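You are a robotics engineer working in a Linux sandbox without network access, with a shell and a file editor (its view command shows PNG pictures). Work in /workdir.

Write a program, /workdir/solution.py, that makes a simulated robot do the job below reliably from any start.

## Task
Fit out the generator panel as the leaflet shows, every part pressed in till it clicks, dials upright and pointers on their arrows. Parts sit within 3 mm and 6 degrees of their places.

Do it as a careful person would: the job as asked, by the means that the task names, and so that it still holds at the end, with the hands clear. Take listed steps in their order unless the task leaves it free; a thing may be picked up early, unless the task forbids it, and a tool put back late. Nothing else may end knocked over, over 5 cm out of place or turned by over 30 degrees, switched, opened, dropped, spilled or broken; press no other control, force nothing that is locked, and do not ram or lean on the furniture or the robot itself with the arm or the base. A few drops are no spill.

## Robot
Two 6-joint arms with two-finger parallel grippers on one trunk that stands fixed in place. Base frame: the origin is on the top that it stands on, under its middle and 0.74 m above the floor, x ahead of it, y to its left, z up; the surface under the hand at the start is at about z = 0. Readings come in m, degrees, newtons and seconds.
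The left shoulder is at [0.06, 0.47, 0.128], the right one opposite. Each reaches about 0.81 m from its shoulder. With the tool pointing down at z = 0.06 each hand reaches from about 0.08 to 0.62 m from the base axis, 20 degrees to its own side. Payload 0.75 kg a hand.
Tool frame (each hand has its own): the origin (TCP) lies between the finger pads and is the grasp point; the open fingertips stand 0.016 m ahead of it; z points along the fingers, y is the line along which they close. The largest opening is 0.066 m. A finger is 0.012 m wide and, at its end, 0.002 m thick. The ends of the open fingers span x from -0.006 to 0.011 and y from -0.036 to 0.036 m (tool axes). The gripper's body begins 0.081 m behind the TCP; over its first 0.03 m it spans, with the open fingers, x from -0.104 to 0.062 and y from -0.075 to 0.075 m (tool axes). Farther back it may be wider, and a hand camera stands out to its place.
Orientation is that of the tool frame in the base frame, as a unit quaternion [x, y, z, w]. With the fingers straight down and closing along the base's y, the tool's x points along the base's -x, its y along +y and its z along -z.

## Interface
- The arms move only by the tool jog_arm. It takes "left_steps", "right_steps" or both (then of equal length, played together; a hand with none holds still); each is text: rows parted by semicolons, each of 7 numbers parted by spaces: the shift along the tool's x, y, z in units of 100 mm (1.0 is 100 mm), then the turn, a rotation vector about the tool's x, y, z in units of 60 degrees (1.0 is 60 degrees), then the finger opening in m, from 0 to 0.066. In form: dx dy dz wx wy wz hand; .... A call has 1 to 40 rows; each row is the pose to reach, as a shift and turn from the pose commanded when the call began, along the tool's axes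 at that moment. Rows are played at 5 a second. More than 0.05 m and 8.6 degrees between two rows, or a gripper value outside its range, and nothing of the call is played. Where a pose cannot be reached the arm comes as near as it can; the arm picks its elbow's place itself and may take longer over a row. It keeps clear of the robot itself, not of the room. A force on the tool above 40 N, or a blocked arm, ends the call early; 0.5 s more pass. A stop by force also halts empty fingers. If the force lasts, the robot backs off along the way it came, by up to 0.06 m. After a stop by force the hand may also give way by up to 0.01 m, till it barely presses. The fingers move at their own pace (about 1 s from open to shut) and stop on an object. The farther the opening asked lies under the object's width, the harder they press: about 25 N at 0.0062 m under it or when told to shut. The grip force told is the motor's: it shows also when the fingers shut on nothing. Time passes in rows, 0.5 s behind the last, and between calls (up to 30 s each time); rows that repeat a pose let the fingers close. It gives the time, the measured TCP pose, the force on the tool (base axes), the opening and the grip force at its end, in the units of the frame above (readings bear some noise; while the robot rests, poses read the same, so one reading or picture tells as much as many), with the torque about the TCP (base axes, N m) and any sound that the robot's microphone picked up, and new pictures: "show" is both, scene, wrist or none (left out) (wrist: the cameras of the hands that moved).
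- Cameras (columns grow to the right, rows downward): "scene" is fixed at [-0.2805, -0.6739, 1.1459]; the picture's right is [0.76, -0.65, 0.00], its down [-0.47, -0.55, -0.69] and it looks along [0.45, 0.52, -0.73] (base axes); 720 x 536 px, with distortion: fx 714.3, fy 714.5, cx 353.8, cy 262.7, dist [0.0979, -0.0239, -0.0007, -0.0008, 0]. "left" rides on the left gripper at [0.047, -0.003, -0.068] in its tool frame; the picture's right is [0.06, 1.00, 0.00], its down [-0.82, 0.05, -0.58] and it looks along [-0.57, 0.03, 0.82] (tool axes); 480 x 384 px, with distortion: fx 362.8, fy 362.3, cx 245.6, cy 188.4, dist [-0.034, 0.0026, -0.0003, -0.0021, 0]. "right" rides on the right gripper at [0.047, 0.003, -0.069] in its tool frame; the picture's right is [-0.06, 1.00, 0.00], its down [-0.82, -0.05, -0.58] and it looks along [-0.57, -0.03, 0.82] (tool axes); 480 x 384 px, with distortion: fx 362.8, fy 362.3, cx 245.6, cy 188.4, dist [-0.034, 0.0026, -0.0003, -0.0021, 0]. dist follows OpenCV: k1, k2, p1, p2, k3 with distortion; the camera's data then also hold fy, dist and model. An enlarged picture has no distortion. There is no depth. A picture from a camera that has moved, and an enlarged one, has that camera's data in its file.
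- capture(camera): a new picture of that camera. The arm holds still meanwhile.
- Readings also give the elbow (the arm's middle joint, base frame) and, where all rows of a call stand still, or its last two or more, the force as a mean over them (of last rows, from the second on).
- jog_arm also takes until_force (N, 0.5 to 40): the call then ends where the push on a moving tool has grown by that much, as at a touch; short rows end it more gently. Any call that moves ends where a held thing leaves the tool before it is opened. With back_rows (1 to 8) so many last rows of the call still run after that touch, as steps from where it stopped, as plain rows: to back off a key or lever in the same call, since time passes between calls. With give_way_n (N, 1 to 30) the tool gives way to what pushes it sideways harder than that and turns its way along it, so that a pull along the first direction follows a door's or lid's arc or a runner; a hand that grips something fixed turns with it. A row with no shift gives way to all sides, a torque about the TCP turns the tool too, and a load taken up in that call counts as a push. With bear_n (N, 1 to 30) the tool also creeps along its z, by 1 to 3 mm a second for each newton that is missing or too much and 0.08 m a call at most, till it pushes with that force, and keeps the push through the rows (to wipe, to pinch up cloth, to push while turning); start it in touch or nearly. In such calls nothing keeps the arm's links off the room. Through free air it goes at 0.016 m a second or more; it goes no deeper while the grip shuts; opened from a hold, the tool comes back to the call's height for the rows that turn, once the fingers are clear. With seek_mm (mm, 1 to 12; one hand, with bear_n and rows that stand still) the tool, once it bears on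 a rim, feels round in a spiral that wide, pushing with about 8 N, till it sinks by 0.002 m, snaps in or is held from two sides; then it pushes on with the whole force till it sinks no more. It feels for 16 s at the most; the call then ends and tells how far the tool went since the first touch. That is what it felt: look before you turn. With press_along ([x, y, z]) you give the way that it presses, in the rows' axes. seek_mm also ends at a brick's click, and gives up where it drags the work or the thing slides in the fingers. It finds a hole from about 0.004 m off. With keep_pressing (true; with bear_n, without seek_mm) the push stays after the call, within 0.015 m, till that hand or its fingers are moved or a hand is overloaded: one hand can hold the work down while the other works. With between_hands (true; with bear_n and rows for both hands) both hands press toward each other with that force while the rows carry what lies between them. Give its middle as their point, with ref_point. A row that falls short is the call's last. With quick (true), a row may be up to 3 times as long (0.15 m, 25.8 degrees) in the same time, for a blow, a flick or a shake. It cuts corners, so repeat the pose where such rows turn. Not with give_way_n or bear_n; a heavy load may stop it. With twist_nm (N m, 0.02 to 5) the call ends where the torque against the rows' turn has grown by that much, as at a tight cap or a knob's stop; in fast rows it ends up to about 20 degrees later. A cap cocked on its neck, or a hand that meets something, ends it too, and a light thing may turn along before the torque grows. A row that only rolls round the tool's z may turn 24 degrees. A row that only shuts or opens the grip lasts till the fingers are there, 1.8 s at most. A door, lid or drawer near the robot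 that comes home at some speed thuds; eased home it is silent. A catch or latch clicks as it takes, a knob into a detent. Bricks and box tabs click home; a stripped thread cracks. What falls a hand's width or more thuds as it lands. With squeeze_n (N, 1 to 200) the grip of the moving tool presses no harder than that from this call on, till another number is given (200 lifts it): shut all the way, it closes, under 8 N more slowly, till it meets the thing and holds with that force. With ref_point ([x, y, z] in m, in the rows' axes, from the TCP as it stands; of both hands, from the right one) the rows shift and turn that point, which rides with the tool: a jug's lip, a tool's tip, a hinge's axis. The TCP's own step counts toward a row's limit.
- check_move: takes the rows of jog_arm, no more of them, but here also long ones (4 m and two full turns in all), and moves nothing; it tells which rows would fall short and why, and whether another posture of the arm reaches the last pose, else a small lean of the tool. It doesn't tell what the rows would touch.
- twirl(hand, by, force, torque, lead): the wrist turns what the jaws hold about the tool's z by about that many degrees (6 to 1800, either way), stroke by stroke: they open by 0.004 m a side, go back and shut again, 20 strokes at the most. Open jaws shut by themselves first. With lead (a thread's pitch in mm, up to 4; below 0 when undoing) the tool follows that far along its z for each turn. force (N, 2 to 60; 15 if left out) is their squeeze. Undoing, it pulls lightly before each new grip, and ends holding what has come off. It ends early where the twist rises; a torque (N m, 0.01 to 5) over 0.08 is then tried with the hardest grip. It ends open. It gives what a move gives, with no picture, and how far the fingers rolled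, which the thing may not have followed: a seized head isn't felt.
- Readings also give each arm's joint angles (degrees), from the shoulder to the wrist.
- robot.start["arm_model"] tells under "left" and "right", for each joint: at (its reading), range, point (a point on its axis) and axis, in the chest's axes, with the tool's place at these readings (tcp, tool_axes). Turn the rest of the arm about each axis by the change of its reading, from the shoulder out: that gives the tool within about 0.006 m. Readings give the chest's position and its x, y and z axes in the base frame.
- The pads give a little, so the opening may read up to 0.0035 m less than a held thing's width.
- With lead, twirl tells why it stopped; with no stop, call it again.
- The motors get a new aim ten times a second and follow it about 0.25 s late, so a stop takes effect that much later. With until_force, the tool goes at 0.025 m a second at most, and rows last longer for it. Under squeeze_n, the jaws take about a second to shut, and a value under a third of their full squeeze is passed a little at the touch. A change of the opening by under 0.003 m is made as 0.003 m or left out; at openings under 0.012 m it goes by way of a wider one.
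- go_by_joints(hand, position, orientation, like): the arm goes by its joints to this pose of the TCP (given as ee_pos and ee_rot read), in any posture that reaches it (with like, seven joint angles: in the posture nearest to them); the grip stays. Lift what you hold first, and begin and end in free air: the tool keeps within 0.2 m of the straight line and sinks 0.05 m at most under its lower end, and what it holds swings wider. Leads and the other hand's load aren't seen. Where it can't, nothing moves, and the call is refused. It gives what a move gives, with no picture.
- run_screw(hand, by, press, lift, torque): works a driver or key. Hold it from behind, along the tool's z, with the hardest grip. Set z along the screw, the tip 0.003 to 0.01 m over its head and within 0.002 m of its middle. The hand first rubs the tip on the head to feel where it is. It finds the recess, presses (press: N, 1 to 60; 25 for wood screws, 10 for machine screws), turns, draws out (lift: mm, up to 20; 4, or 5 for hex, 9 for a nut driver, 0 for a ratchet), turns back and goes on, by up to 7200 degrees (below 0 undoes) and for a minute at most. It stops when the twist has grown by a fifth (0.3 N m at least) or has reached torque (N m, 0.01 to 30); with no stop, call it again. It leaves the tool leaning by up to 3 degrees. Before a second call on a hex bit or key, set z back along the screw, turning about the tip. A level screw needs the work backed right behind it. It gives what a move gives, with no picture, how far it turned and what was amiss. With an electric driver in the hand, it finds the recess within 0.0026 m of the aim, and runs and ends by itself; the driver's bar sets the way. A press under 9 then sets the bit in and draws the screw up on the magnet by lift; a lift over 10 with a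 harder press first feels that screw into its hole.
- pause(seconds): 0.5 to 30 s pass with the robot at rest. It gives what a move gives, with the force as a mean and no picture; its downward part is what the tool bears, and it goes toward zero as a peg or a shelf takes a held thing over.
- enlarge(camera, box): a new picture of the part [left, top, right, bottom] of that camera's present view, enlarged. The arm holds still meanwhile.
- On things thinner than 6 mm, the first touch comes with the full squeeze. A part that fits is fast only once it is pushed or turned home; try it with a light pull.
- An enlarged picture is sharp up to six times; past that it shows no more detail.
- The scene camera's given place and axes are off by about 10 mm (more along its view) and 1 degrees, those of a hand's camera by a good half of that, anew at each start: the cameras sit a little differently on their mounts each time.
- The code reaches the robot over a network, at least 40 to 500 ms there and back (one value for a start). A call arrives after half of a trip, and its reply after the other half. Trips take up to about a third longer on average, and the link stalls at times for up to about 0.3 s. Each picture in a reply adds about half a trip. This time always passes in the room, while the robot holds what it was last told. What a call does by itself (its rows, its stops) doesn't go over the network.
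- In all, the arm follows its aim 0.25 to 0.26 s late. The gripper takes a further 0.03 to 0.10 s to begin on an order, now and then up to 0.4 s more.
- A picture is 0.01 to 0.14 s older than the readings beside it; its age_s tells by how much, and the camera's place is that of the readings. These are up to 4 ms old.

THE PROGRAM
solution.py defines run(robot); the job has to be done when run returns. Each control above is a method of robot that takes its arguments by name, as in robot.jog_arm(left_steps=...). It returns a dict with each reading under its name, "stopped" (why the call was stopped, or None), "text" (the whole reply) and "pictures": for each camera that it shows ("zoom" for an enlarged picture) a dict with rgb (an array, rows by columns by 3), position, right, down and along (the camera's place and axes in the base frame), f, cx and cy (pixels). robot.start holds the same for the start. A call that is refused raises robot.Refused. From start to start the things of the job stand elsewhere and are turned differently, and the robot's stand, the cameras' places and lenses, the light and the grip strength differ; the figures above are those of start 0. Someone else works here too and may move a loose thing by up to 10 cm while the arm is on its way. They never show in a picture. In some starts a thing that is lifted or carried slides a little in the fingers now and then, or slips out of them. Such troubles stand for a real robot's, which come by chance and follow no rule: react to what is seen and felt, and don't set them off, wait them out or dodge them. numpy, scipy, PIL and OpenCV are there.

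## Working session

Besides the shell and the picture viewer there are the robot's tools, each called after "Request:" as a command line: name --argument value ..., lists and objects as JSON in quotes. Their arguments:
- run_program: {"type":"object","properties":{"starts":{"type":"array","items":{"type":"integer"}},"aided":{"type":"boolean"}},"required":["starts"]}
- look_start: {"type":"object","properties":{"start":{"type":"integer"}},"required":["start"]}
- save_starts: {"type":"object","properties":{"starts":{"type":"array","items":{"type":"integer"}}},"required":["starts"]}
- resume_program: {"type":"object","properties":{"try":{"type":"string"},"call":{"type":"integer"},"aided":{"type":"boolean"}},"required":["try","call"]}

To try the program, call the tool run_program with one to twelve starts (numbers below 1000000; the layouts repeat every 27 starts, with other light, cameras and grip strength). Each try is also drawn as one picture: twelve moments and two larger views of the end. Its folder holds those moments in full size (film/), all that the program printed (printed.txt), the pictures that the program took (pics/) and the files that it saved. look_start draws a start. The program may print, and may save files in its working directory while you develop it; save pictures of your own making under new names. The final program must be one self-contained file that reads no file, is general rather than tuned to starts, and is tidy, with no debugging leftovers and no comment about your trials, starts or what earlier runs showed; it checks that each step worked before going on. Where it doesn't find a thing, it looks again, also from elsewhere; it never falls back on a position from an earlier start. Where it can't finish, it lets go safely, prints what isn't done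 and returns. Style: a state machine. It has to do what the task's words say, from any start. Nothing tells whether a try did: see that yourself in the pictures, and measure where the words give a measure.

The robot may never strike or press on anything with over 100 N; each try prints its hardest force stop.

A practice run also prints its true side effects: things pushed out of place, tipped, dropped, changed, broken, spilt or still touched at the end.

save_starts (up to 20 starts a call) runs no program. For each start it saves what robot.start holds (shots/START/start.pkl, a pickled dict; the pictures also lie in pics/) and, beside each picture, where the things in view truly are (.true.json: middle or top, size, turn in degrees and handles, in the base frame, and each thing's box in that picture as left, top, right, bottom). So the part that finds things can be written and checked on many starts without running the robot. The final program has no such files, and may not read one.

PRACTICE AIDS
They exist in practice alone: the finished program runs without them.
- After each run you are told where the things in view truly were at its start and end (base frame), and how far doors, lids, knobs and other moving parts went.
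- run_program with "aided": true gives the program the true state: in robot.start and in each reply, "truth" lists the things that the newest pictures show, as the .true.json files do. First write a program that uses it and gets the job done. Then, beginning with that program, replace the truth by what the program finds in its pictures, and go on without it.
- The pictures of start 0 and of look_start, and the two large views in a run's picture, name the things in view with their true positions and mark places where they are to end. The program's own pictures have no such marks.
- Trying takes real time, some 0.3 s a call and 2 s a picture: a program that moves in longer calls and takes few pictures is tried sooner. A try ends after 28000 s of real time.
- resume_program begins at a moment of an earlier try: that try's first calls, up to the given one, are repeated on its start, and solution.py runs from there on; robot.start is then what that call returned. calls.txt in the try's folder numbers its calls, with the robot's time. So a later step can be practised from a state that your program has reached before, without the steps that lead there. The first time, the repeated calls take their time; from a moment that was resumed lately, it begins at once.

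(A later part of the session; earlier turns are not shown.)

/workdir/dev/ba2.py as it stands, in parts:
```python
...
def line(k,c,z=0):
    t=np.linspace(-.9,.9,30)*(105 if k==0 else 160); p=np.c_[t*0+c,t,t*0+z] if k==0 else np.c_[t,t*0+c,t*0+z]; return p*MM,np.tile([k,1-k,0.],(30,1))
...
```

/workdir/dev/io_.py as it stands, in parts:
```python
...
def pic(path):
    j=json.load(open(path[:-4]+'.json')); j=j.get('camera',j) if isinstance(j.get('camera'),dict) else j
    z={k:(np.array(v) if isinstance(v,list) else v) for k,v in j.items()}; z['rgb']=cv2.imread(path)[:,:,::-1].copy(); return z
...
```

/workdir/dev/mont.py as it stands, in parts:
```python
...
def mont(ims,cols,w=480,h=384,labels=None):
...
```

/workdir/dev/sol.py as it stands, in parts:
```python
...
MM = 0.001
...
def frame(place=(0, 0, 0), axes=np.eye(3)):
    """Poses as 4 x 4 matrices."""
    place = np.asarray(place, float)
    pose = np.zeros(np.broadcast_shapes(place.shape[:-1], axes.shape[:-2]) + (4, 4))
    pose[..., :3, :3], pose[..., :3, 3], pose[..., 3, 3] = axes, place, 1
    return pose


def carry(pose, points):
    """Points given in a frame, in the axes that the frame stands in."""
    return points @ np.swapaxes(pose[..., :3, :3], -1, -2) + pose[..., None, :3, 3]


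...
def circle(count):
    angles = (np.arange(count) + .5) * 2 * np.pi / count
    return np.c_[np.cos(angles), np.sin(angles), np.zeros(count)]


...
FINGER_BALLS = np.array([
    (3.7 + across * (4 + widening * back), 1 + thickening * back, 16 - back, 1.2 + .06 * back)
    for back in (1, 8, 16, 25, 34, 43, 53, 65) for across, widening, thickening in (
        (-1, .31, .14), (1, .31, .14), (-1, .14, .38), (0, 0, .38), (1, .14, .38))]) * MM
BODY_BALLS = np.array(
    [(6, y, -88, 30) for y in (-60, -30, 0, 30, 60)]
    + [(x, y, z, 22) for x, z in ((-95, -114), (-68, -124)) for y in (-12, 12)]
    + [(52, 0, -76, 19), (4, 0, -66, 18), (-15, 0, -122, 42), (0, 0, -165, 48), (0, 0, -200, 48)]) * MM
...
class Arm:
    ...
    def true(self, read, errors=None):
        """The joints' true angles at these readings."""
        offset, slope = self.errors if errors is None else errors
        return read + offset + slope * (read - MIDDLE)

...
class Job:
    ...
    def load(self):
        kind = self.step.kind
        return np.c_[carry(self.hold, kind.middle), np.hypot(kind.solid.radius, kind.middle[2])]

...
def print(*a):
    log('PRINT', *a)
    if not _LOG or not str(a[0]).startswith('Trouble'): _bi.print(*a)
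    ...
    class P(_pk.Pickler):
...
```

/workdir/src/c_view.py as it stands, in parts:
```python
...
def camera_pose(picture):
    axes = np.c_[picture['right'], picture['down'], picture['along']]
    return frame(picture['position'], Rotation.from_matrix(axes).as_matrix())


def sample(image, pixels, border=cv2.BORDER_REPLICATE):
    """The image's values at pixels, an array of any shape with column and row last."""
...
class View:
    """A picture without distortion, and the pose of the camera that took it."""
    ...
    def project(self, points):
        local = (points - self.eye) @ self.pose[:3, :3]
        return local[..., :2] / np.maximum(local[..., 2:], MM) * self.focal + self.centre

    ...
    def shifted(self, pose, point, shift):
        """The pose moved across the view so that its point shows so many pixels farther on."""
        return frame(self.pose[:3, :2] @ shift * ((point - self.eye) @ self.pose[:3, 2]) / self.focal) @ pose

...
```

```bash
cd /workdir; sed -n '/== choose/,$p' runs/027_start3/log.txt | head -120 | cut -c1-220
```

```text
[96 227s] == choose speed meter cpu 28
[96 227s] == examine speed meter cpu 28
[101 240s] study left [('speed meter', 0.33, 1.0)]
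[101 240s] == pick speed meter cpu 28
[101 240s] leg speed meter [553. 400.  19.] 1.0 left lean -15 0.047799999999999995 0.016 gap 10.0 None [0. 0. 1.]
[105 253s] confirm share 0.57 paint 0.52 [ 0.81 -0.9   1.16  0.    0.01 -0.2 ]
[109 259s] at grasp [ 0.45  0.43  0.45 -0.01  0.04 -0.12]
[113 264s] hold 1 share 0.61 [-0.05  0.1   4.46 -0.15  2.34 -0.18] opening 47.1
[113 264s] == insert speed meter cpu 29
[115 267s] hold 28 share 0.81 [-2.16 -1.19  6.3  -0.28 -1.77 -0.04] opening 47.1
[115 267s] face 0.78 turned -0.0
[115 267s] panel share 0.94 [ 0.52 -0.66  0.48  0.09 -0.19  0.11]
[118 271s] hold 1 share 0.75 [-0.06 -0.08 -0.03  0.13 -0.1   0.01] opening 47.1
[118 271s] face 0.78 turned -0.0
[118 271s] panel share 0.88 [ 0.24  0.08 -0.07 -0.2  -0.11 -0.07]
[121 275s] at mouth [-0.16 -0.29  0.5  -0.19 -0.17 -0.09]
[122 279s]    < jog_arm heard: snap
[123 280s] pressed 20 True short -7.2 [-0.31  1.64  7.31  0.68  0.43 -0.14]
[126 285s] == verify speed meter cpu 30
[127 285s] verify True share 0.77 [-0.2  -0.85 -0.16 -0.49  0.39  0.23]
[127 285s] == choose oil gauge cpu 30
[127 285s] == examine oil gauge cpu 30
[131 297s] study right [('oil gauge', 0.72, 1.0)]
[131 297s] == pick oil gauge cpu 31
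[131 297s] leg oil gauge [ 603. -204.   19.] 1.0 right lean 15 0.052000000000000005 0.016 gap 22.0 [ 0.26 -0.12  0.  ] [0. 0. 1.]
[134 305s] confirm share 0.90 paint 0.43 [-0.35  0.41  1.27  0.   -0.02 -0.  ]
[138 312s] at grasp [-0.04  0.27  0.65  0.06 -0.19 -0.04]
[142 317s] hold 1 share 0.73 [ 0.35 -0.23 -0.68  0.33  0.07 -0.09] opening 50.5
[142 317s] == set_down oil gauge cpu 31
[144 321s] hold 1 share 0.77 [-0.07 -0.08  0.24 -0.06 -0.13  0.02] opening 50.5
[147 326s] at landing [ 0.73  0.11  1.4   0.26  0.06 -0.15] tilt 0.3
[150 330s] == choose oil gauge cpu 32
[150 330s] == examine oil gauge cpu 32
[152 332s] study right [('oil gauge', 0.58, 1.0), ('blue button', 0.34, 0.1)]
[152 332s] == pick oil gauge cpu 32
[152 332s] leg oil gauge [ 259. -121.   18.] 1.0 left lean -15 0.052000000000000005 0.016 gap 22.0 None [0. 0. 1.]
[155 343s] confirm share 0.95 paint 0.65 [ 1.52  0.46 -2.13 -0.   -0.   -0.  ]
[159 350s] at grasp [ 1.06 -0.23  4.73 -0.12 -0.18  0.1 ]
[163 355s] hold 1 share 0.96 [-0.75 -0.09 -0.29  0.3  -1.45  0.09] opening 50.2
[163 355s] == insert oil gauge cpu 33
[167 367s] hold 1 share 0.85 [-0.02 -0.01  0.01  0.01 -0.03  0.  ] opening 50.2
[167 367s] face 0.80 turned -1.0
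[167 367s] panel share 0.79 [ 0.41 -0.09  0.11  0.02 -0.17  0.04]
[170 370s] hold 1 share 0.87 [ 0.64 -0.23  0.05  0.33  1.03  0.09] opening 50.2
[170 370s] face 0.81 turned -0.5
[170 370s] panel share 0.77 [ 0.41  0.03  0.21 -0.25  0.03  0.1 ]
[173 375s] at mouth [-0.01 -0.32  0.37 -0.03 -0.1  -0.31]
[175 380s] pressed 20 False short 23.6 [  1.49   0.82 -23.49   0.47   0.68  -0.16]
[178 383s] hold 1 share 0.81 [ 1.07 -0.04 -0.49  0.12  2.88  0.03] opening 50.2
[178 383s] face 0.81 turned -0.0
[178 383s] panel share 0.71 [-0.19 -0.04 -0.47  0.02 -0.02  0.02]
[178 383s] PRINT Trouble: the oil gauge sits too far askew in the fingers
[178 383s] == recover oil gauge cpu 33
[180 386s] == set_down oil gauge cpu 34
[184 399s] hold 1 share 0.87 [ 0.28  0.   -0.01 -0.04  0.41 -0.01] opening 50.2
[187 404s] at landing [-0.37  1.04 -0.27  0.26  0.35 -0.  ] tilt 0.4
[190 409s] == choose oil gauge cpu 34
[190 409s] == examine oil gauge cpu 34
[192 411s] study left [('oil gauge', 0.53, 1.0), ('red lens', 0.49, 1.0)]
[192 411s] == pick oil gauge cpu 35
[192 411s] leg oil gauge [411. 330.  19.] 1.0 left lean 0 0.052000000000000005 0.016 gap 18.7 None [0. 0. 1.]
[196 422s] confirm share 0.92 paint 0.80 [-0.62 -0.36 -0.21  0.   -0.01 -0.  ]
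[200 428s] at grasp [-0.79  0.22 -0.23  0.18  0.38  0.12]
[204 434s] hold 1 share 0.78 [ 0.18  0.14 -0.9   0.01  0.71 -0.  ] opening 49.9
[204 434s] == insert oil gauge cpu 36
[206 438s] hold 1 share 0.79 [-0.03  0.01  0.14 -0.09 -0.05  0.  ] opening 49.9
[206 438s] face 0.77 turned 0.0
[206 438s] panel share 0.83 [-0.41  0.33 -0.38  0.28 -0.08 -0.12]
[209 441s] hold 1 share 0.75 [ 0.01  0.02 -0.   -0.03  0.01  0.  ] opening 49.9
[209 441s] face 0.78 turned 0.0
[209 441s] panel share 0.86 [ 0.02 -0.66 -0.58  0.14 -0.18  0.09]
[212 445s] at mouth [-0.02  0.49 -0.06  0.07 -0.09  0.08]
[213 450s]    < jog_arm heard: snap
[214 451s] pressed 20 True short -0.3 [-0.08  0.69  0.23  0.48  0.47  0.18]
[217 455s] == verify oil gauge cpu 36
[218 455s] verify True share 0.92 [ 0.53 -0.45 -1.18 -0.85 -0.11  0.08]
[218 455s] == choose buzzer cpu 36
[218 455s] == examine buzzer cpu 36
[220 459s] study left [('red lens', 0.65, 1.0), ('black knob', 0.59, 1.0), ('buzzer', 0.53, 1.0), ('bulb', 0.41, 0.0)]
[220 459s] == pick buzzer cpu 38
[220 459s] leg buzzer [262. 425.  16.] 1.0 left lean 0 0.03 0.016 gap 22.0 None [0. 0. 1.]
[223 468s] confirm share 0.91 paint 0.53 [-0.57  0.14  0.14  0.01 -0.01  0.  ]
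[227 474s] at grasp [-0.24  0.62 -0.23 -0.07 -0.25 -0.07]
[231 479s] hold 1 share 0.87 [-0.11  0.18 -0.89 -0.34  0.62  0.  ] opening 27.9
[231 479s] == insert buzzer cpu 38
[235 489s] hold 1 share 0.90 [ 0.11  0.1  -0.03 -0.17  0.17  0.  ] opening 27.9
[235 489s] panel share 0.76 [-0.39 -0.97 -1.41  0.81 -0.56 -0.12]
[238 493s] hold 1 share 0.91 [ 0.05 -0.04 -0.    0.06  0.08 -0.  ] opening 27.9
[238 493s] panel share 0.83 [ 1.05 -0.07  1.07 -0.36  0.32  0.32]
[241 497s] at mouth [-1.12 -0.12 -0.07  0.2  -0.06 -0.12]
[243 502s] pressed 20 False short 18.1 [  1.14   0.56 -18.07   1.     0.28   0.04]
[246 505s] hold 1 share 0.92 [-0.79 -0.15 -0.11  0.33 -1.9   0.01] opening 27.9
[246 505s] panel share 0.83 [-0.13  0.16 -0.01 -0.01  0.19  0.01]
[249 510s] at mouth [ 0.21  0.07 -0.64  0.57  0.01  0.04]
[250 515s]    < jog_arm the left tool went since the first touch: [-0.0009, 0.0001, -0.0185] | heard: snap | stopped in row 18 (left hand): it sank and bears again, or is held from two sides; the commanded pose is now th
[251 516s] pressed 20 True short 0.1 [ 1.27  0.15  0.    0.96  0.27 -0.01]
[254 521s] == verify buzzer cpu 39
[255 521s] verify True share 0.91 [ 0.11 -0.46 -1.07 -0.38 -0.88 -0.07]
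[255 521s] == choose mushroom button cpu 39
[255 521s] == examine mushroom button cpu 39
[257 524s] study left [('mushroom button', 0.69, 1.0), ('bulb', 0.35, 0.0)]
[257 524s] == pick mushroom button cpu 39
[257 524s] leg mushroom button [ 369. -102.   23.] 1.0 right lean 15 0.04 0.016 gap 22.0 None [0. 0. 1.]
[260 534s] confirm share 0.94 paint 0.82 [-1.91 -1.42 -0.64  0.01 -0.    0.  ]
[264 540s] at grasp [0.11 0.86 1.1  0.15 0.07 0.11]
[268 545s] hold 28 share 0.73 [ 1.21 -0.17  6.68  0.06 -0.27 -0.02] opening 37.8
[268 545s] == insert mushroom button cpu 40
[270 548s] hold 28 share 0.77 [ 1.09 -0.05  4.54  0.06 -0.06 -0.02] opening 37.2
[270 548s] panel share 0.69 [-0.3  -1.2  -1.03  0.05 -0.54 -0.08]
[273 552s] hold 1 share 0.76 [ 0.13  0.09 -0.34 -0.11  0.1   0.03] opening 37.2
[273 552s] panel share 0.85 [-0.12 -0.03 -0.18 -0.08 -0.1  -0.02]
[276 556s] at mouth [ 1.29 -0.68  1.12  0.11 -0.21 -0.02]
[277 560s]    < jog_arm heard: snap
[278 561s] pressed 20 True short -1.0 [ 0.11 -0.05  0.97 -1.32  0.76  0.35]
[281 566s] == verify mushroom button cpu 40
[282 566s] verify True share 0.96 [-0.23  0.48 -1.98  0.48  0.14 -0.08]
[282 566s] == choose bulb cpu 40
[282 566s] == examine bulb cpu 40
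[285 573s] study left [('green button', 0.46, 0.1), ('bulb', 0.32, 0.0)]
[285 573s] == pick bulb cpu 42
```

```bash
cd /workdir; cp -r src src_027; time python3 dev/t_plan.py 2>&1 | cut -c1-330
```

```text
0 187 mushroo: r-30 | orange : r-30 | black k:28 holds | grey kn:39 holds
1 169 oil gau: l-30 | bulb: r+30E l+45 l+0 | red len: l-30 | red but: r-30E l+38 l+0 | black k:92 holds | grey kn:83 holds
2 191 bulb: r+0E l+45 l+0 | blue bu: l+38 l-30 | !!the fingers cannot get at the red button[581 -54  13] | black k:101 holds | grey kn:136 holds
3 224 bulb: l+0E l-40 l+0 | white l: l+30 | orange : r-30 | black k:147 holds | grey kn:142 holds
4 188 !!the fingers cannot get at the bulb[477  40   6] | bulb: l-40(3) l+0 | !!the fingers cannot get at the bulb[ 500 -231    6] | orange : r+30 | green b: l-15E l+43 l+0 | black k:147 holds | grey kn:142 holds
5 192 bulb: r+30E l+50 l+0 | !!the fingers cannot get at the bulb[468 229   6] | orange : r+30 | green b: l-15E l+43 l+0 | red but: r+0E l+43 l+0 | black k:147 holds | grey kn:142 holds
6 209 !!the fingers cannot get at the bulb[470  36   6] | black k:119 holds | grey kn:131 holds
7 197 mushroo: r-30 | green l: l+30 | !!the fingers cannot get at the red lens[516 339  14] | green b: l-15E l+43 l+0 | black k:141 holds | grey kn:143 holds
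8 204 bulb: l+0E(5) l-40 l+0 | bulb: l+0(5) l-40 l+0 | red but: l-22(5) l+43 l+0 | black k:137 holds | grey kn:134 holds
9 179 mushroo: r-30 | bulb: l-15E l-40 l+0 | bulb: r+15E l+45 l+0 | black k:38 holds | grey kn:64 holds
10 197 bulb: r-40(2) r+15 l+45 l+0 | bulb: l+15E l-40 l+0 | bulb: r+15E l+45 l+0 | red len: l+30 | black k:140 holds | grey kn:65 holds
11 211 !!the fingers cannot get at the bulb[ 514 -130    6] | black k:70 holds | grey kn:76 holds
12 245 buzzer: l+30 | !!the fingers cannot get at the bulb[469 117   6] | !!the fingers cannot get at the bulb[554 439   6] | green l: l-15(3) | green b: l-15E l+43 l+0 | black k:101 holds | grey kn:99 holds
13 245 orange : l-30 | !!the fingers cannot get at the red button[474  78  13] | black k:106 holds | grey kn:102 holds
14 209 bulb: l-15E l-40 l+0 | !!the fingers cannot get at the bulb[186  27   6] | green b: l-15E l+43 l+0 | black k:147 holds | grey kn:142 holds
15 196 oil gau: r-15 l+30 | bulb: l-40(5) l+0 | !!the fingers cannot get at the bulb[463 130   6] | black k:147 holds | grey kn:142 holds
16 155 !!the fingers cannot get at the speed meter[536 342  19] | bulb: l+45(2) l+0 | orange : r+30 | !!the fingers cannot get at the blue button[  69 -105   13] | black k:144 holds | grey kn:147 holds
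17 217 mushroo: r-30 | bulb: l-30E l-40 l+0 | bulb: r-15E l+45 l+0 | orange : r-30 | yellow : l-22(2) l+43 l+0 | black k:134 holds | grey kn:144 holds
18 196 !!the fingers cannot get at the bulb[498 312   6] | bulb: l-15(3) l-40 l+0 | bulb: r+0(5) l+45 l+0 | orange : r-30 | black k:145 holds | grey kn:140 holds
19 219 buzzer: l-30 | orange : r-30 | black k:53 holds | grey kn:69 holds
20 192 buzzer: l-30 | bulb: l-15E l-40 l+0 | blue bu: l+0E l+43 l+0 | black k:147 holds | grey kn:142 holds
21 206 oil gau: r+30 | bulb: l-15E l-40 l+0 | red but: r-30E l+43 l+0 | black k:122 holds | grey kn:142 holds
22 208 oil gau: r-15 l-30 | bulb: l+45(3) l+0 | white l: l+30 | orange : r-30 | green b: l+0E l+43 l+0 | !!the fingers cannot get at the red button[ 60 -69  13] | black k:144 holds | grey kn:117 holds
23 207 oil gau: r+0 l-30 | bulb: l+30E l-40 l+0 | bulb: l-15E(5) l-40 l+0 | orange : r-30 | !!the fingers cannot get at the blue button[127  40  13] | black k:147 holds | grey kn:142 holds
24 218 mushroo: l-30 | bulb: l-30E l-40 l+0 | black k:96 holds | grey kn:108 holds
25 198 mushroo: r-30 | bulb: r+0E l+45 l+0 | blue bu: r+15E l+48 l+0 | green b: l+30E l+43 l+0 | black k:119 holds | grey kn:135 holds
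26 182 !!the fingers cannot get at the bulb[461 229   6] | bulb: r-15E l+50 l+0 | bulb: l+30E l-40 l+0 | white l: l+30 | black k:147 holds | grey kn:142 holds
Counter({1: 176, 3: 117, 2: 93, 'fail': 18, 4: 1}) 0.2748228220095029
real	3m17.545s
user	3m6.115s
sys	0m11.490s
```

```bash
cd /workdir; python3 dev/ins.py 'bulb' runs/027_start* | cut -c1-260
```

```text
_start0 306 bulb left 0: h.82(0.1,-0.3,0) p.85(-0.6,0.7) h.89(-0.1,0.4,0) p.85(0.4,-0.3) M(0.2,0.8,0.4) P20:-2.3 v.79(-0.0,0.1,0.3) PUSH! v.84(0.0,0.1,-0.8)
_start0 404 bulb left 0: h.61(1.5,0.4,7) p.85(-0.3,0.1) h.70(-1.9,1.0,-4) p.82(-0.1,0.0) M(0.0,-0.1,-0.2) P20:-4.0 v.87(-0.1,0.1,1.1) PUSH! v.81(-0.2,0.3,-0.3)
_start0 493 bulb left 0: h.79(-6.2,-0.1,-16) p.92(-0.5,-0.2) h.62(0.6,-0.9,-0) p.82(0.2,-0.1) M(-0.1,-0.2,0.4) P20:-2.3 v.58(-0.6,1.2,1.6) PUSH v.53(1.3,2.0,2.0) PUSH v.52(1.3,1.5,1.8) PUSH v.43(1.1,1.2,0.6) <<the bulb did not click in>>
_start0 598 bulb left 0: h.69(0.3,-0.5,-22) p.92(-0.7,-0.2) h.80(-1.6,0.9,-2) p.81(0.5,-0.2) M(0.3,-0.5,0.4) P20:-1.3 v.79(0.2,0.4,-3.8) <<the bulb did not click in>>
_start0 719 bulb left 0: h.90(0.0,0.2,0) p.88(-0.6,-0.1) h.83(-0.1,0.1,-0) p.86(0.1,-0.1) M(4.5,4.6,-1.9) h.75(-15.1,0.3,-30) p.77(0.1,0.0) M(-0.6,-0.8,0.4) P20:-7.1 v.62(-0.6,-0.1,3.3) <<the bulb did not click in>>
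_start0 1009 bulb left 0: h.90(-0.1,0.6,0) p.84(-0.7,-0.4) h.61(1.2,0.1,5) p.81(0.1,0.0) M(-1.9,1.8,-6.5) P20:11.7 h.69(-1.7,-0.1,22) p.77(-0.1,0.0) M(-0.4,2.1,-3.7) <<it found no way there; nothing move>> <<it found no way there; nothing move>> <<it found no 
_start0 1080 bulb left 0: h.79(-1.2,1.8,-0) p.91(0.1,-1.0) h.84(12.6,-5.8,5) p.90(0.1,-0.0) <<the bulb sits too far askew in the >>
_start0 1189 bulb left 0: h.69(1.2,1.1,7) p.93(-0.7,-0.4) h.61(-2.0,1.9,-2) p.89(0.2,0.1) M(-0.3,0.3,0.3) P20:-7.1 v.79(-0.5,-0.3,-1.0) STOP PUSH! v.84(0.1,0.1,-1.2)
start14 320 bulb left 0: h.84(0.0,0.1,0) p.78(-1.0,-1.1) h.87(-0.1,0.4,0) p.81(-0.3,0.4) M(0.9,0.5,0.3) P20:-3.7 v.40(1.5,-0.5,4.6) <<the bulb did not click in>>
start14 394 bulb left 0: h.93(0.0,-0.1,-0) p.77(-1.2,-0.8) h.93(0.4,-0.8,-0) p.82(-0.0,0.3) M(0.0,-0.4,0.0) P20!:-3.9 v.87(0.1,0.2,-0.5)
start14 466 bulb left 0: h.84(0.1,0.3,0) p.81(-1.0,-0.8) h.94(-0.4,1.1,0) p.88(-0.1,-0.1) M(0.2,-0.5,1.0) P20:-4.3 v.80(0.1,0.2,-0.2) PUSH! v.82(0.5,0.2,-0.3)
start22 527 bulb left 0: h.86(0.3,-0.9,0) p.81(-0.1,-1.2) h.83(-0.2,0.7,0) p.90(-0.0,-0.1) M(-0.3,0.4,1.1) P20:-5.1 v.77(-0.5,0.3,-0.9) STOP PUSH v.83(-0.2,0.4,-0.3) STOP PUSH v.76(-0.1,0.4,0.3) STOP PUSH v.77(-0.2,0.5,-0.1) <<the bulb did not click in>>
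start22 633 bulb left 0: h.63(0.1,-0.5,-1) p.78(-0.4,-1.4) h.66(1.3,-0.0,3) p.93(0.2,0.2) M(-0.4,3.0,-2.3) h.74(-9.4,2.3,-2) p.82(0.6,-0.2) M(0.2,-0.1,-0.6) P20:-2.1 v.79(-0.4,0.3,0.1) <<the bulb did not click in>>
start22 692 bulb left 0: h.86(0.2,0.1,1) p.81(0.2,-1.0) h.86(-0.0,0.2,0) p.87(-0.1,-0.4) M(-0.8,1.6,-3.5) P20:8.4 h.73(-3.8,-7.2,7) p.83(0.1,0.2) <<the bulb sits too far askew in the >>
start22 729 bulb left 0: h.91(0.3,-0.9,-0) p.71(-0.5,-1.5) h.88(-0.0,0.1,0) p.87(0.2,0.0) M(-0.6,1.4,-3.1) P20:9.1 h.66(1.3,4.9,13) p.91(0.6,0.2) M(0.1,0.7,-0.2) P20:3.7 P30:-9.3 v.81(-0.8,0.6,-1.1) <<the bulb did not click in>>
start22 1441 bulb left 0: h.85(0.2,1.6,1) p.89(-0.5,-1.2) h.77(0.1,-0.2,0) p.76(0.2,0.1) M(0.6,0.2,0.0) P20:-8.6 v.72(-0.3,0.2,-0.5) PUSH! v.70(0.1,-0.1,-0.1)
_start3 337 bulb left 0: h.87(0.0,0.3,1) p.77(0.1,-0.8) h.81(0.0,0.1,0) p.80(0.3,-0.3) M(0.2,-0.3,1.2) P20!:-4.7 v.83(-0.2,0.1,-0.8)
_start3 411 bulb left 0: h.76(-0.6,1.3,0) p.84(0.1,-1.3) h.82(-0.5,1.4,0) p.86(0.2,0.2) M(-0.5,0.2,0.2) P20:-11.5 v.48(0.3,-0.4,-2.1) PUSH v.55(0.7,0.0,4.8) STOP PUSH v.60(2.5,-0.1,6.3) STOP PUSH v.60(3.0,0.0,9.2) <<the bulb did not click in>>
_start3 514 bulb left 15: h.65(0.6,-1.8,1) p.80(-1.5,0.8) h.62(-0.8,3.3,2) p.80(-0.4,0.9) M(-0.1,-0.0,-1.8) P20:-3.3 v.78(-0.4,-0.5,0.7) <<the bulb did not click in>>
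_start3 616 bulb left 0: h.80(0.0,-0.3,-0) p.81(-0.4,-0.8) h.83(-0.1,1.0,1) p.79(0.0,0.2) M(-1.2,1.4,-6.4) P20:11.3 h.70(-3.7,6.2,-1) p.82(-0.3,-0.2) M(0.7,0.3,-0.2) P20:-9.3 v.83(-0.1,-0.0,-1.0) <<the bulb did not click in>>
_start3 723 bulb left 0: h.90(0.2,-1.2,-1) p.84(-0.5,-0.5) h.94(-0.3,0.9,0) p.84(0.2,-0.1) M(-1.0,1.3,-5.8) P20:9.7 h.81(-2.0,-11.1,-1) p.87(-0.3,0.1) <<the bulb sits too far askew in the >>
_start3 758 bulb left 0: h.81(0.4,-2.0,-1) p.84(-0.8,-0.5) h.84(-0.2,1.0,1) p.82(0.4,-0.2) M(-0.7,1.2,-7.2) P20:8.3 h.78(2.3,3.9,-17) p.84(-0.1,0.1) M(0.2,0.2,-0.2) P20:-9.0 v.89(-0.2,0.1,-0.2) <<the bulb did not click in>>
```

```bash
cd /workdir; cat dev/ortho.py | head -40; cat dev/mont.py; cat dev/io_.py; python3 -c "
import json
d=json.load(open('shots/4/pics/000_scene.true.json'));print(d.keys());print(d['things'][0]);print([t['name'] for t in d['things']])"
```

```text
import pickle,cv2,sys,numpy as np
sys.path.insert(0,'dev')
from mont import mont
def view(z,P,S=7,N=448,up=(0,0,1)):
    P=np.array(P,float); d=P-z['position']; D=np.linalg.norm(d); a=d/D
    r=np.cross(a,up); r/=np.linalg.norm(r); dn=np.cross(a,r)
    g=(np.mgrid[:N,:N]-N/2)/S/1000
    X=d+g[1][...,None]*r+g[0][...,None]*dn
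    w=X@z['along']; u=z['f']*(X@z['right'])/w+z['cx']; v=z['f']*(X@z['down'])/w+z['cy']
    o=cv2.remap(z['rgb'][:,:,::-1],u.astype('f4'),v.astype('f4'),cv2.INTER_CUBIC)
    return o,np.degrees(np.arcsin(-a[2]))
def at(z,u,v,h):
    d=z['along']+z['right']*(u-z['cx'])/z['f']+z['down']*(v-z['cy'])/z['f']; return z['position']+d*(h-z['position'][2])/d[2]
if __name__=='__main__':
    d=pickle.load(open('runs/007_start12/data.pkl','rb')); k=1.8
    L=[(0,203,143,.02),(1,222,143,.02),(2,195,150,.017),(3,203,152,.024),(3,80,78,.009),(0,60,120,.009),(7,285,87,.014),(7,208,157,.007),(12,213,153,.013),(14,210,146,.013),(21,238,22,.056),(21,188,146,.057)]
    ims=[];lab=[]
    for i,u,v,h in L:
        z=d[i][1]; o,e=view(z,at(z,u*k,v*k,h))
        o=np.clip((o/255.)**.7*255,0,255).astype('u1')
        for j in range(-30,31,5):
            cv2.line(o,(224+7*j,440),(224+7*j,447 if j%10 else 430),(0,255,255)); cv2.line(o,(0,224+7*j),(7 if j%10 else 16,224+7*j),(0,255,255))
        ims.append(o);lab.append('%s el %.1f'%(d[i][0]['name'],e))
    cv2.imwrite('v/m.jpg',mont(ims,4,448,448,lab),[1,92])
import sys,cv2,numpy as np,os
def mont(ims,cols,w=480,h=384,labels=None):
    out=[]
    for k,im in enumerate(ims):
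        s=min(w/im.shape[1],h/im.shape[0]); r=cv2.resize(im,None,fx=s,fy=s,interpolation=cv2.INTER_AREA if s<1 else cv2.INTER_CUBIC)
        c=np.zeros((h,w,3),np.uint8); c[:min(h,r.shape[0]),:min(w,r.shape[1])]=r[:h,:w]
        if labels: cv2.putText(c,str(labels[k]),(3,15),0,.5,(0,255,255),1)
        out.append(c)
    while len(out)%cols: out.append(np.zeros((h,w,3),np.uint8))
    return np.vstack([np.hstack(out[i:i+cols]) for i in range(0,len(out),cols)])
if __name__=='__main__':
    cols=int(sys.argv[1]); w=int(sys.argv[2]); fs=sys.argv[3:]
    cv2.imwrite('/workdir/v/m.jpg',mont([cv2.imread(f) for f in fs],cols,w,int(w*.8),[os.path.basename(f) for f in fs]),[cv2.IMWRITE_JPEG_QUALITY,90])
import json,cv2,numpy as np,pickle,glob
def pic(path):
    j=json.load(open(path[:-4]+'.json')); j=j.get('camera',j) if isinstance(j.get('camera'),dict) else j
    z={k:(np.array(v) if isinstance(v,list) else v) for k,v in j.items()}; z['rgb']=cv2.imread(path)[:,:,::-1].copy(); return z
def rec(run):
    f=open(run+'/rec.pkl','rb'); L=[]
    try:
        while 1: L.append(pickle.load(f))
    except EOFError: pass
    return L
dict_keys(['time_s', 'things'])
{'name': 'generator panel', 'centre': [0.32, 0.11, 0.033], 'size': [0.32, 0.21, 0.066], 'yaw': -90.0, 'tilt': 0, 'foot_top_z': [0.0, 0.066], 'box': [278, 193, 463, 325]}
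['generator panel', 'square speed meter', 'round oil gauge', 'alarm buzzer', 'red mushroom button', 'panel bulb', 'panel bulb', 'panel bulb', 'panel bulb', 'white lamp lens', 'green lamp lens', 'orange lamp lens', 'red lamp lens', 'blue push button', 'green push button', 'red push button']
```

```bash
cd /workdir; python3 - <<'E'
import sys; sys.path[:0]=['dev']
import cv2; from mont import mont
L=[4,5,6,12,15,26]
cv2.imwrite('v/m.jpg',mont([cv2.imread(f'shots/{s}/pics/000_scene.png') for s in L],3,640,476,L),[cv2.IMWRITE_JPEG_QUALITY,88])
E
```

```text
(no output)
```

View /workdir/v/m.jpg

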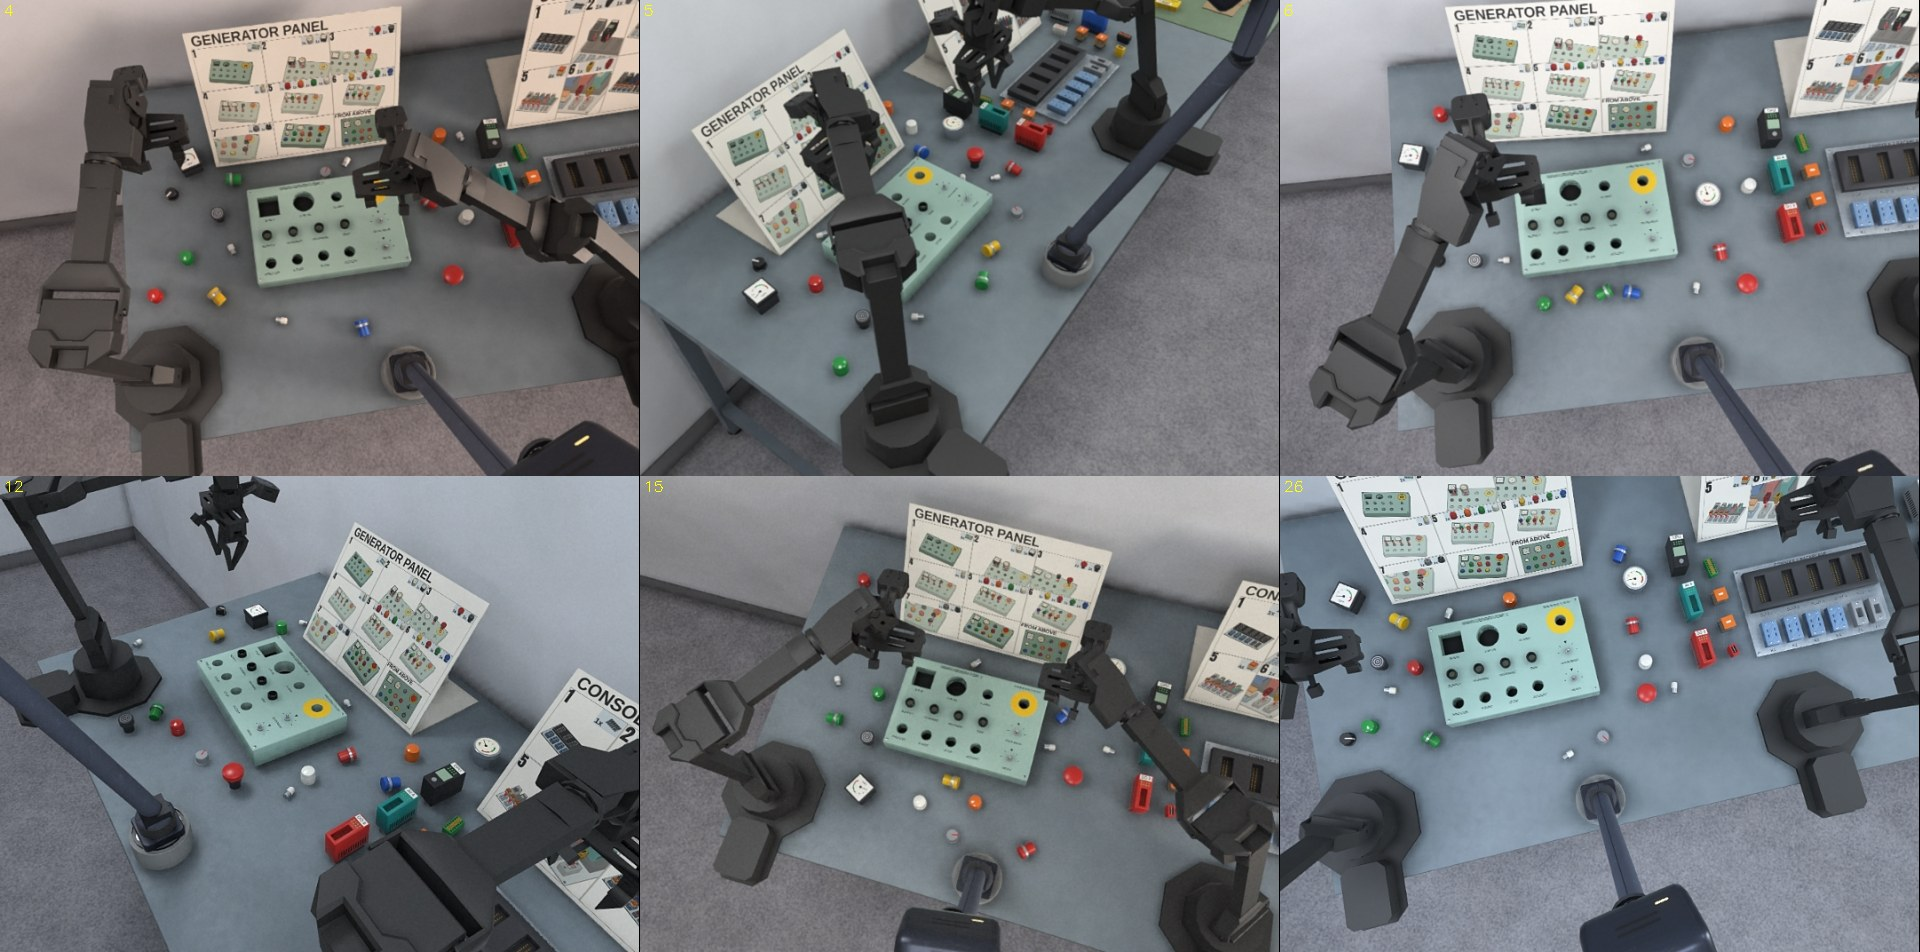

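```bash
cd /workdir; for r in runs/00* runs/01*; do echo $r $(ls $r/pics 2>/dev/null | wc -l) $(ls $r | tr '\n' ' ' | cut -c1-90); done; sed -n 1,40p dev/probe2.py; cat dev/draw.py
```

```text
runs/002_start1 6 pics
runs/004_start2 28 calls.txt film film.png pics printed.txt solution.py
runs/005_start12 28 calls.txt film film.png log.pkl pics printed.txt solution.py
runs/006_start10 118 calls.txt data.pkl film film.png pics printed.txt solution.py
runs/006_start14 118 calls.txt data.pkl film film.png pics printed.txt solution.py
runs/006_start3 118 calls.txt data.pkl film film.png pics printed.txt solution.py
runs/006_start4 118 calls.txt data.pkl film film.png pics printed.txt solution.py
runs/007_start12 54 calls.txt data.pkl film film.png pics printed.txt solution.py
runs/007_start14 54 calls.txt data.pkl film film.png pics printed.txt solution.py
runs/008_start16 6 calls.txt data.pkl film film.png pics printed.txt solution.py
runs/008_start3 6 calls.txt data.pkl film film.png pics printed.txt solution.py
runs/009_start16 22 calls.txt film film.png pics printed.txt solution.py
runs/010_start16 22 calls.txt data.pkl film film.png pics printed.txt solution.py
runs/011_start0 12 calls.txt film film.png log.txt pics printed.txt solution.py
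runs/011_start1 24 calls.txt film film.png log.txt pics printed.txt solution.py
runs/011_start11 20 calls.txt film film.png log.txt pics printed.txt solution.py
runs/011_start15 34 calls.txt film film.png log.txt pics printed.txt solution.py
runs/011_start22 12 calls.txt film film.png log.txt pics printed.txt solution.py
runs/011_start24 12 calls.txt film film.png log.txt pics printed.txt solution.py
runs/011_start5 18 calls.txt film film.png log.txt pics printed.txt solution.py
runs/011_start9 12 calls.txt film film.png log.txt pics printed.txt solution.py
runs/012_start0 12 calls.txt film film.png log.txt pics printed.txt rec.pkl solution.py
runs/013_start0 6 calls.txt data.pkl film film.png log.txt pics printed.txt rec.pkl solution.py
runs/014_start0 156 calls.txt data.pkl film film.png log.txt pics printed.txt rec.pkl solution.py
runs/014_start15 96 calls.txt film film.png log.txt pics printed.txt rec.pkl solution.py
runs/015_start0 40 calls.txt film film.png keep.pkl log.txt pics printed.txt rec.pkl solution.py
runs/016_start0 0 calls.txt film film.png fr.pkl log.txt printed.txt rec.pkl solution.py
runs/017_start0 2 calls.txt film film.png log.txt pics printed.txt rec.pkl solution.py
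runs/018_start0 0 calls.txt film film.png log.txt printed.txt rec.pkl solution.py
runs/019_start0 16 calls.txt film film.png log.txt pics printed.txt rec.pkl solution.py
import sys; sys.path[:0]=['src','dev']
from f_arm import *
import pickle
np.set_printoptions(suppress=True,precision=0,linewidth=170)
B=pickle.load(open('dev/bound.pkl','rb')); R=[]
for k,side,q in B:
    if k>=320: continue
    T,e,w=links(side,q); p=T[:3,3]
    ax=p-np.c_[[0,.05,.1,.15,.2]]*T[:3,2]; fo=w+np.c_[[.25,.5,.75,1]]*(e-w)
    vert=T[2,2]<-.999
    if vert and length(p[:2])<.172: continue
    o=SHOULDER[side]*(1,1,0)
    R.append((length(p[:2]),side[0],p*1000,length(ax[:,:2])*1000,length(fo[:,:2])*1000,'own %d'%(1000*length((p-o)[:2])),np.degrees(q)))
R.sort(key=lambda r:r[0])
for r in R[::2]: print(*r[1:])
import cv2,numpy as np
def img(view,k=1.5,gamma=.8):
    im=np.clip((view.rgb[:,:,::-1]/255.)**gamma*255,0,255).astype('u1'); return cv2.resize(im,None,fx=k,fy=k,interpolation=cv2.INTER_CUBIC)
def dots(im,view,body,pose,k=1.5,col=(0,0,255)):
    for p in view.trace(body,pose)[1]: cv2.circle(im,tuple((((p+.5)*k-.5)*16).astype(int)),12,col,-1,cv2.LINE_AA,4)
    return im
```

```bash
cd /workdir; sed -n 1,60p runs/005_start12/calls.txt | cut -c1-150; ls runs/005_start12/pics runs/004_start2/pics| tr '\n' ' '; python3 dev/mont.py 5 380 runs/005_start12/pics/*.png
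```

```text
1 2.6 s jog_arm
2 4.9 s jog_arm
3 6.0 s jog_arm
4 6.9 s jog_arm
5 10.7 s jog_arm
6 11.9 s jog_arm
7 13.8 s jog_arm
8 13.9 s capture
9 14.0 s enlarge
10 18.2 s jog_arm
11 18.3 s capture
12 25.1 s jog_arm
13 25.2 s capture
14 25.3 s check_move
runs/004_start2/pics: 000_left.json 000_left.png 000_right.json 000_right.png 000_scene.json 000_scene.png 001_zoom.json 001_zoom.png 002_zoom.json 002_zoom.png 003_zoom.json 003_zoom.png 004_zoom.json 004_zoom.png 005_zoom.json 005_zoom.png 006_zoom.json 006_zoom.png 007_zoom.json 007_zoom.png 008_zoom.json 008_zoom.png 009_zoom.json 009_zoom.png 010_zoom.json 010_zoom.png 011_zoom.json 011_zoom.png  runs/005_start12/pics: 000_left.json 000_left.png 000_right.json 000_right.png 000_scene.json 000_scene.png 002_left.json 002_left.png 006_right.json 006_right.png 007_right.json 007_right.png 007_scene.json 007_scene.png 008_left.json 008_left.png 009_right.json 009_right.png 010_zoom.json 010_zoom.png 011_left.json 011_left.png 013_right.json 013_right.png 014_left.json 014_left.png 016_right.json 016_right.png 
```

View /workdir/v/m.jpg

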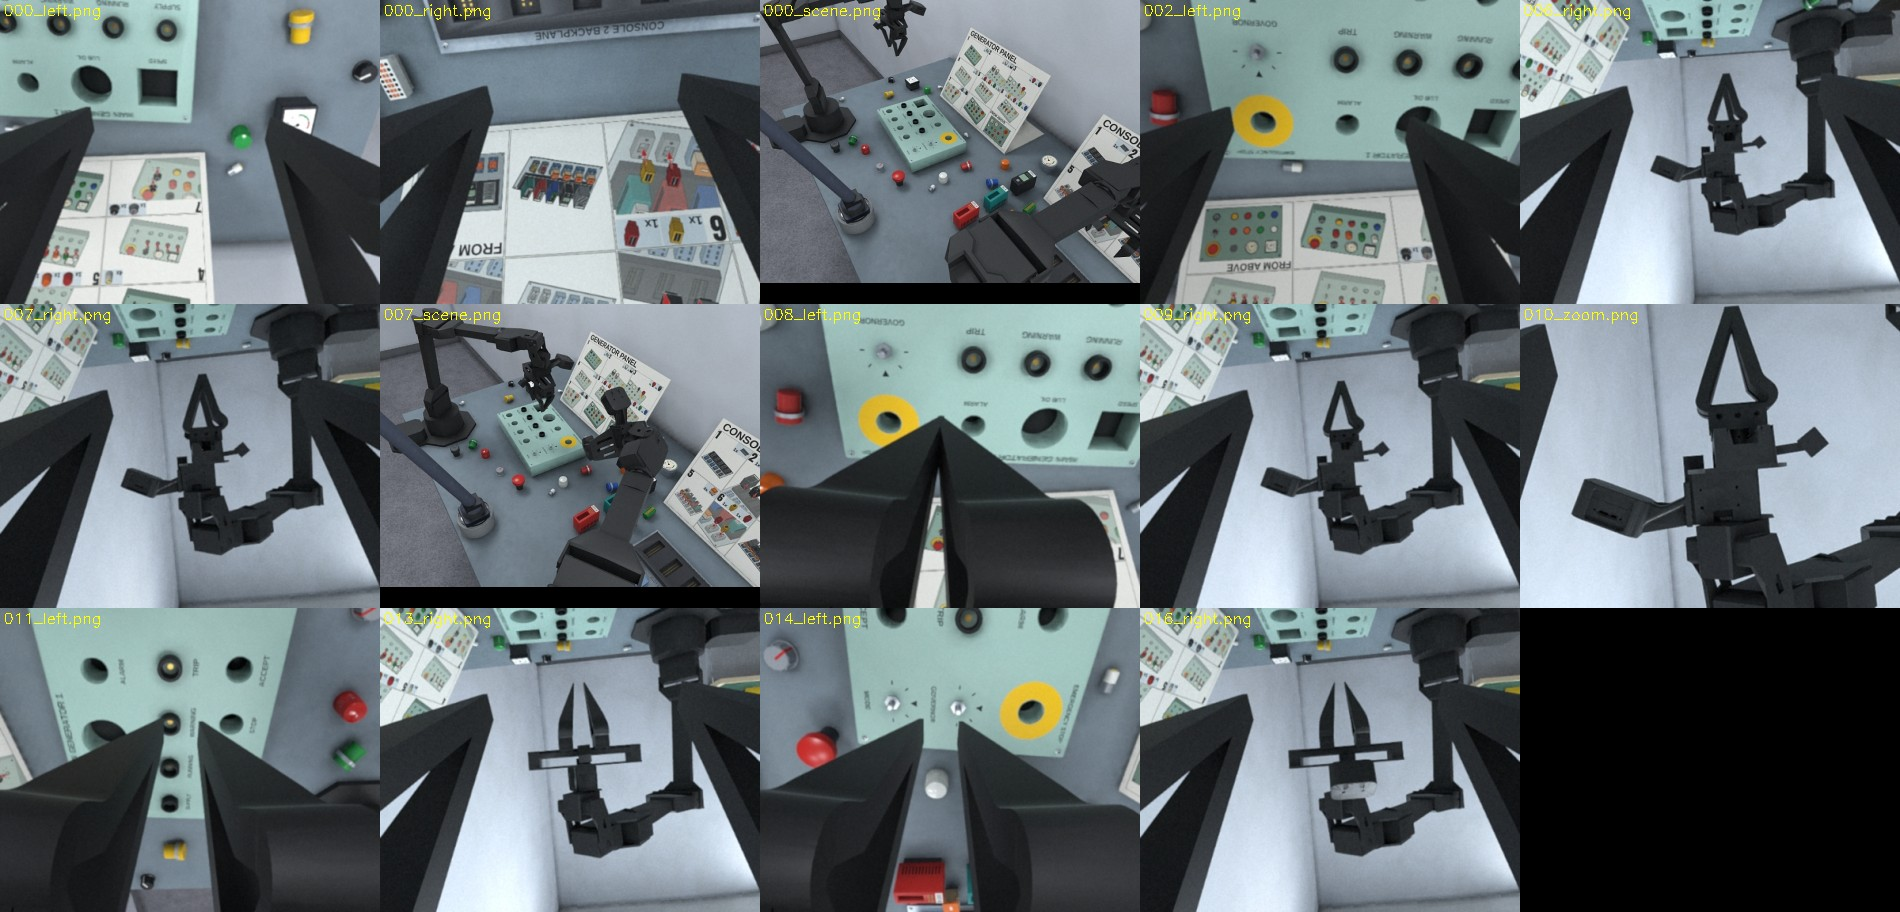

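```bash
cd /workdir; cat > dev/t_hand.py <<'E'
import sys; sys.path[:0]=['src','dev']
from g_plan import *
from io_ import *; from mont import mont
R='runs/005_start12/'; L=pickle.load(open(R+'log.pkl','rb'))
print(type(L),len(L),type(L[0]))
for e in L: print(e.keys() if isinstance(e,dict) else [type(x) for x in e]); break
E
python3 dev/t_hand.py; cat runs/005_start12/pics/013_right.json | head -50 | tr -d '\n '; echo; cat runs/005_start12/printed.txt | cut -c1-200 | head -40
```

```text
<class 'list'> 9 <class 'dict'>
dict_keys(['stopped', 'text', 'time_s', 'left_ee_pos', 'left_ee_rot', 'left_ft_force', 'left_moment', 'left_opening', 'left_gripper_force', 'left_joint angles', 'left_elbow', 'right_ee_pos', 'right_ee_rot', 'right_ft_force', 'right_moment', 'right_opening', 'right_gripper_force', 'right_joint angles', 'right_elbow', "right joints allow a turn about the tool's z of", 'chest position', 'chest axes', 'pictures'])
{"position":[0.2971,-0.2344,0.2974],"right":[-0.9977,0.0323,0.0607],"down":[0.0607,-0.0016,0.9982],"along":[0.0323,0.9995,-0.0003],"f":362.8,"cx":245.6,"cy":188.4,"fy":362.3,"dist":[-0.034,0.0026,-0.0003,-0.0021,0],"model":"radial","age_s":0.019}
right t 2.6 err [-1.6 -1.9  0.8] [-0.34 -0.23 -0.34] F [-7.6, -8.8, -10.6] None real 2.8
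left t 4.9 err [-2.4  3.1  0.5] [ 0.46  0.   -0.11] F [-8.5, 11.4, -5.0] None real 3.4
time_s: 4.9
left_ee_pos: [0.2976, 0.1531, 0.2205]
left_ee_rot: [0.001, 1.0, 0.004, 0.0]
left_ft_force: [-8.5, 11.4, -5.0]
left_moment: [0.24, 0.26, -0.03]
left_opening: 0.066
left_gripper_force: 0.1
left_joint angles: [53.3, 7.4, 0.0, 82.2, -0.3, 90.9, 53.0]
left_elbow: [0.1179, 0.3922, 0.418]
right_ee_pos: [0.2985, -0.2515, 0.3012]
right_ee_rot: [0.003, 1.0, -0.003, 0.003]
right_ft_force: [-6.4, -6.5, -7.8]
right_moment: [0.15, -0.06, 0.05]
right_opening: 0.066
right_gripper_force: 0.2
right_joint angles: [42.8, -5.3, 0.0, 82.1, -0.5, 103.3, 42.9]
right_elbow: [0.0829, -0.4489, 0.4321]
left joints allow a turn about the tool's z of: [220.0, -120.0]
chest position: [-0.0, -0.0001, 0.128]
chest axes: [[1.0, 0.0, 0.0], [0.0, 1.0, 0.0], [0.0, 0.0, 1.0]]
left t 6.0 err [-0.2  0.1 -0.5] [ 0.23 -0.34 -0.23] F [-7.2, 11.6, -6.0] None real 1.2
time_s: 6.0
left_ee_pos: [0.2998, 0.1501, 0.2195]
left_ee_rot: [0.002, 1.0, 0.002, 0.003]
left_ft_force: [-7.2, 11.6, -6.0]
left_moment: [0.2, 0.23, 0.01]
left_opening: 0.066
left_gripper_force: 0.1
left_joint angles: [53.3, 7.8, 0.0, 81.8, -0.3, 90.4, 53.0]
left_elbow: [0.1201, 0.3899, 0.4171]
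right_ee_pos: [0.2987, -0.2514, 0.3012]
right_ee_rot: [0.003, 1.0, -0.003, 0.003]
right_ft_force: [-5.5, -6.3, -6.2]
right_moment: [0.13, -0.08, 0.06]
right_opening: 0.066
right_gripper_force: 0.0
right_joint angles: [42.8, -5.3, 0.0, 82.0, -0.5, 103.3, 42.9]
right_elbow: [0.0829, -0.4489, 0.4321]
```

```bash
cd /workdir; cat > dev/t_hand.py <<'E'
import sys; sys.path[:0]=['src','dev']
from g_plan import *
from io_ import *; from mont import mont
R='runs/005_start12/'; L=pickle.load(open(R+'log.pkl','rb'))
T=[frame(e['left_ee_pos'],Rotation.from_quat(e['left_ee_rot']).as_matrix()) for e in L]
S=3; ims=[]
def ortho(name,tool,ax,tip,op):
    z=pic(R+'pics/'+name); v=View(z,camera_pose(z))
    u,w=np.meshgrid(np.arange(-130*S,110*S)/S,np.arange(30*S,-230*S,-1)/S); P=np.zeros(u.shape+(3,)); P[...,ax]=u*MM; P[...,2]=w*MM
    t0=carry(tool,np.array([3.7*MM*(ax==0),0,16*MM]))[0]; sh=np.array(tip)-v.project(t0); print(name,v.project(t0),sh)
    tool=v.shifted(tool,t0,sh)
    im=sample(v.rgb,v.project(carry(tool,P.reshape(-1,3)).reshape(P.shape))); im=np.clip((im[...,::-1]/255)**.6*255,0,255).astype('u1').copy()
    f=FINGER_BALLS+(0,op/2,0,0)
    for b in np.vstack([BODY_BALLS,f,f*(1,-1,1,1)])/MM: cv2.circle(im,(int((b[ax]+130)*S),int((30-b[2])*S)),int(b[3]*S),(0,0,255),1)
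    for k in range(-220,30,20): cv2.putText(im,str(k),(0,(30-k)*S+4),0,.4,(255,0,0)); cv2.line(im,(35,(30-k)*S),(45,(30-k)*S),(255,0,0))
    for k in range(-120,110,20): cv2.putText(im,str(k),((k+130)*S-12,12),0,.4,(255,0,0)); cv2.line(im,((k+130)*S,14),((k+130)*S,24),(255,0,0))
    ims.append(im)
for k,t in enumerate(T): print(k,t[:3,3].round(3),t[:3,0].round(2),L[k]['left_opening'],list(L[k]['pictures']))
k=float(480/380)
ortho('009_right.png',T[4],0,(203*k,(381-304)*k),0)
ortho('013_right.png',T[-2],1,(199*k,(682-608)*k),L[-2]['left_opening'])
cv2.imwrite('v/m.jpg',np.hstack(ims))
E
python3 dev/t_hand.py
```

```text
0 [0.328 0.357 0.293] [-1.   -0.    0.01] 0.066 []
1 [0.298 0.153 0.22 ] [-1.  0.  0.] 0.066 ['left']
2 [0.3  0.15 0.22] [-1.    0.   -0.01] 0.066 []
3 [0.3   0.149 0.22 ] [-1. -0.  0.] 0.066 []
4 [0.3   0.148 0.22 ] [-1. -0.  0.] 0.066 ['right']
5 [0.3   0.148 0.22 ] [-1. -0.  0.] 0.066 ['scene', 'right']
6 [0.301 0.149 0.22 ] [-1. -0.  0.] 0.0 ['left']
7 [0.302 0.15  0.22 ] [-0.01 -1.   -0.  ] 0.013 ['left']
8 [0.3   0.149 0.219] [-0.01  1.    0.01] 0.013 ['left']
009_right.png [251.65000661 101.29040671] [ 4.77104603 -4.02724881]
013_right.png [247.72031387 100.09723653] [ 3.64810719 -6.62355232]
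```

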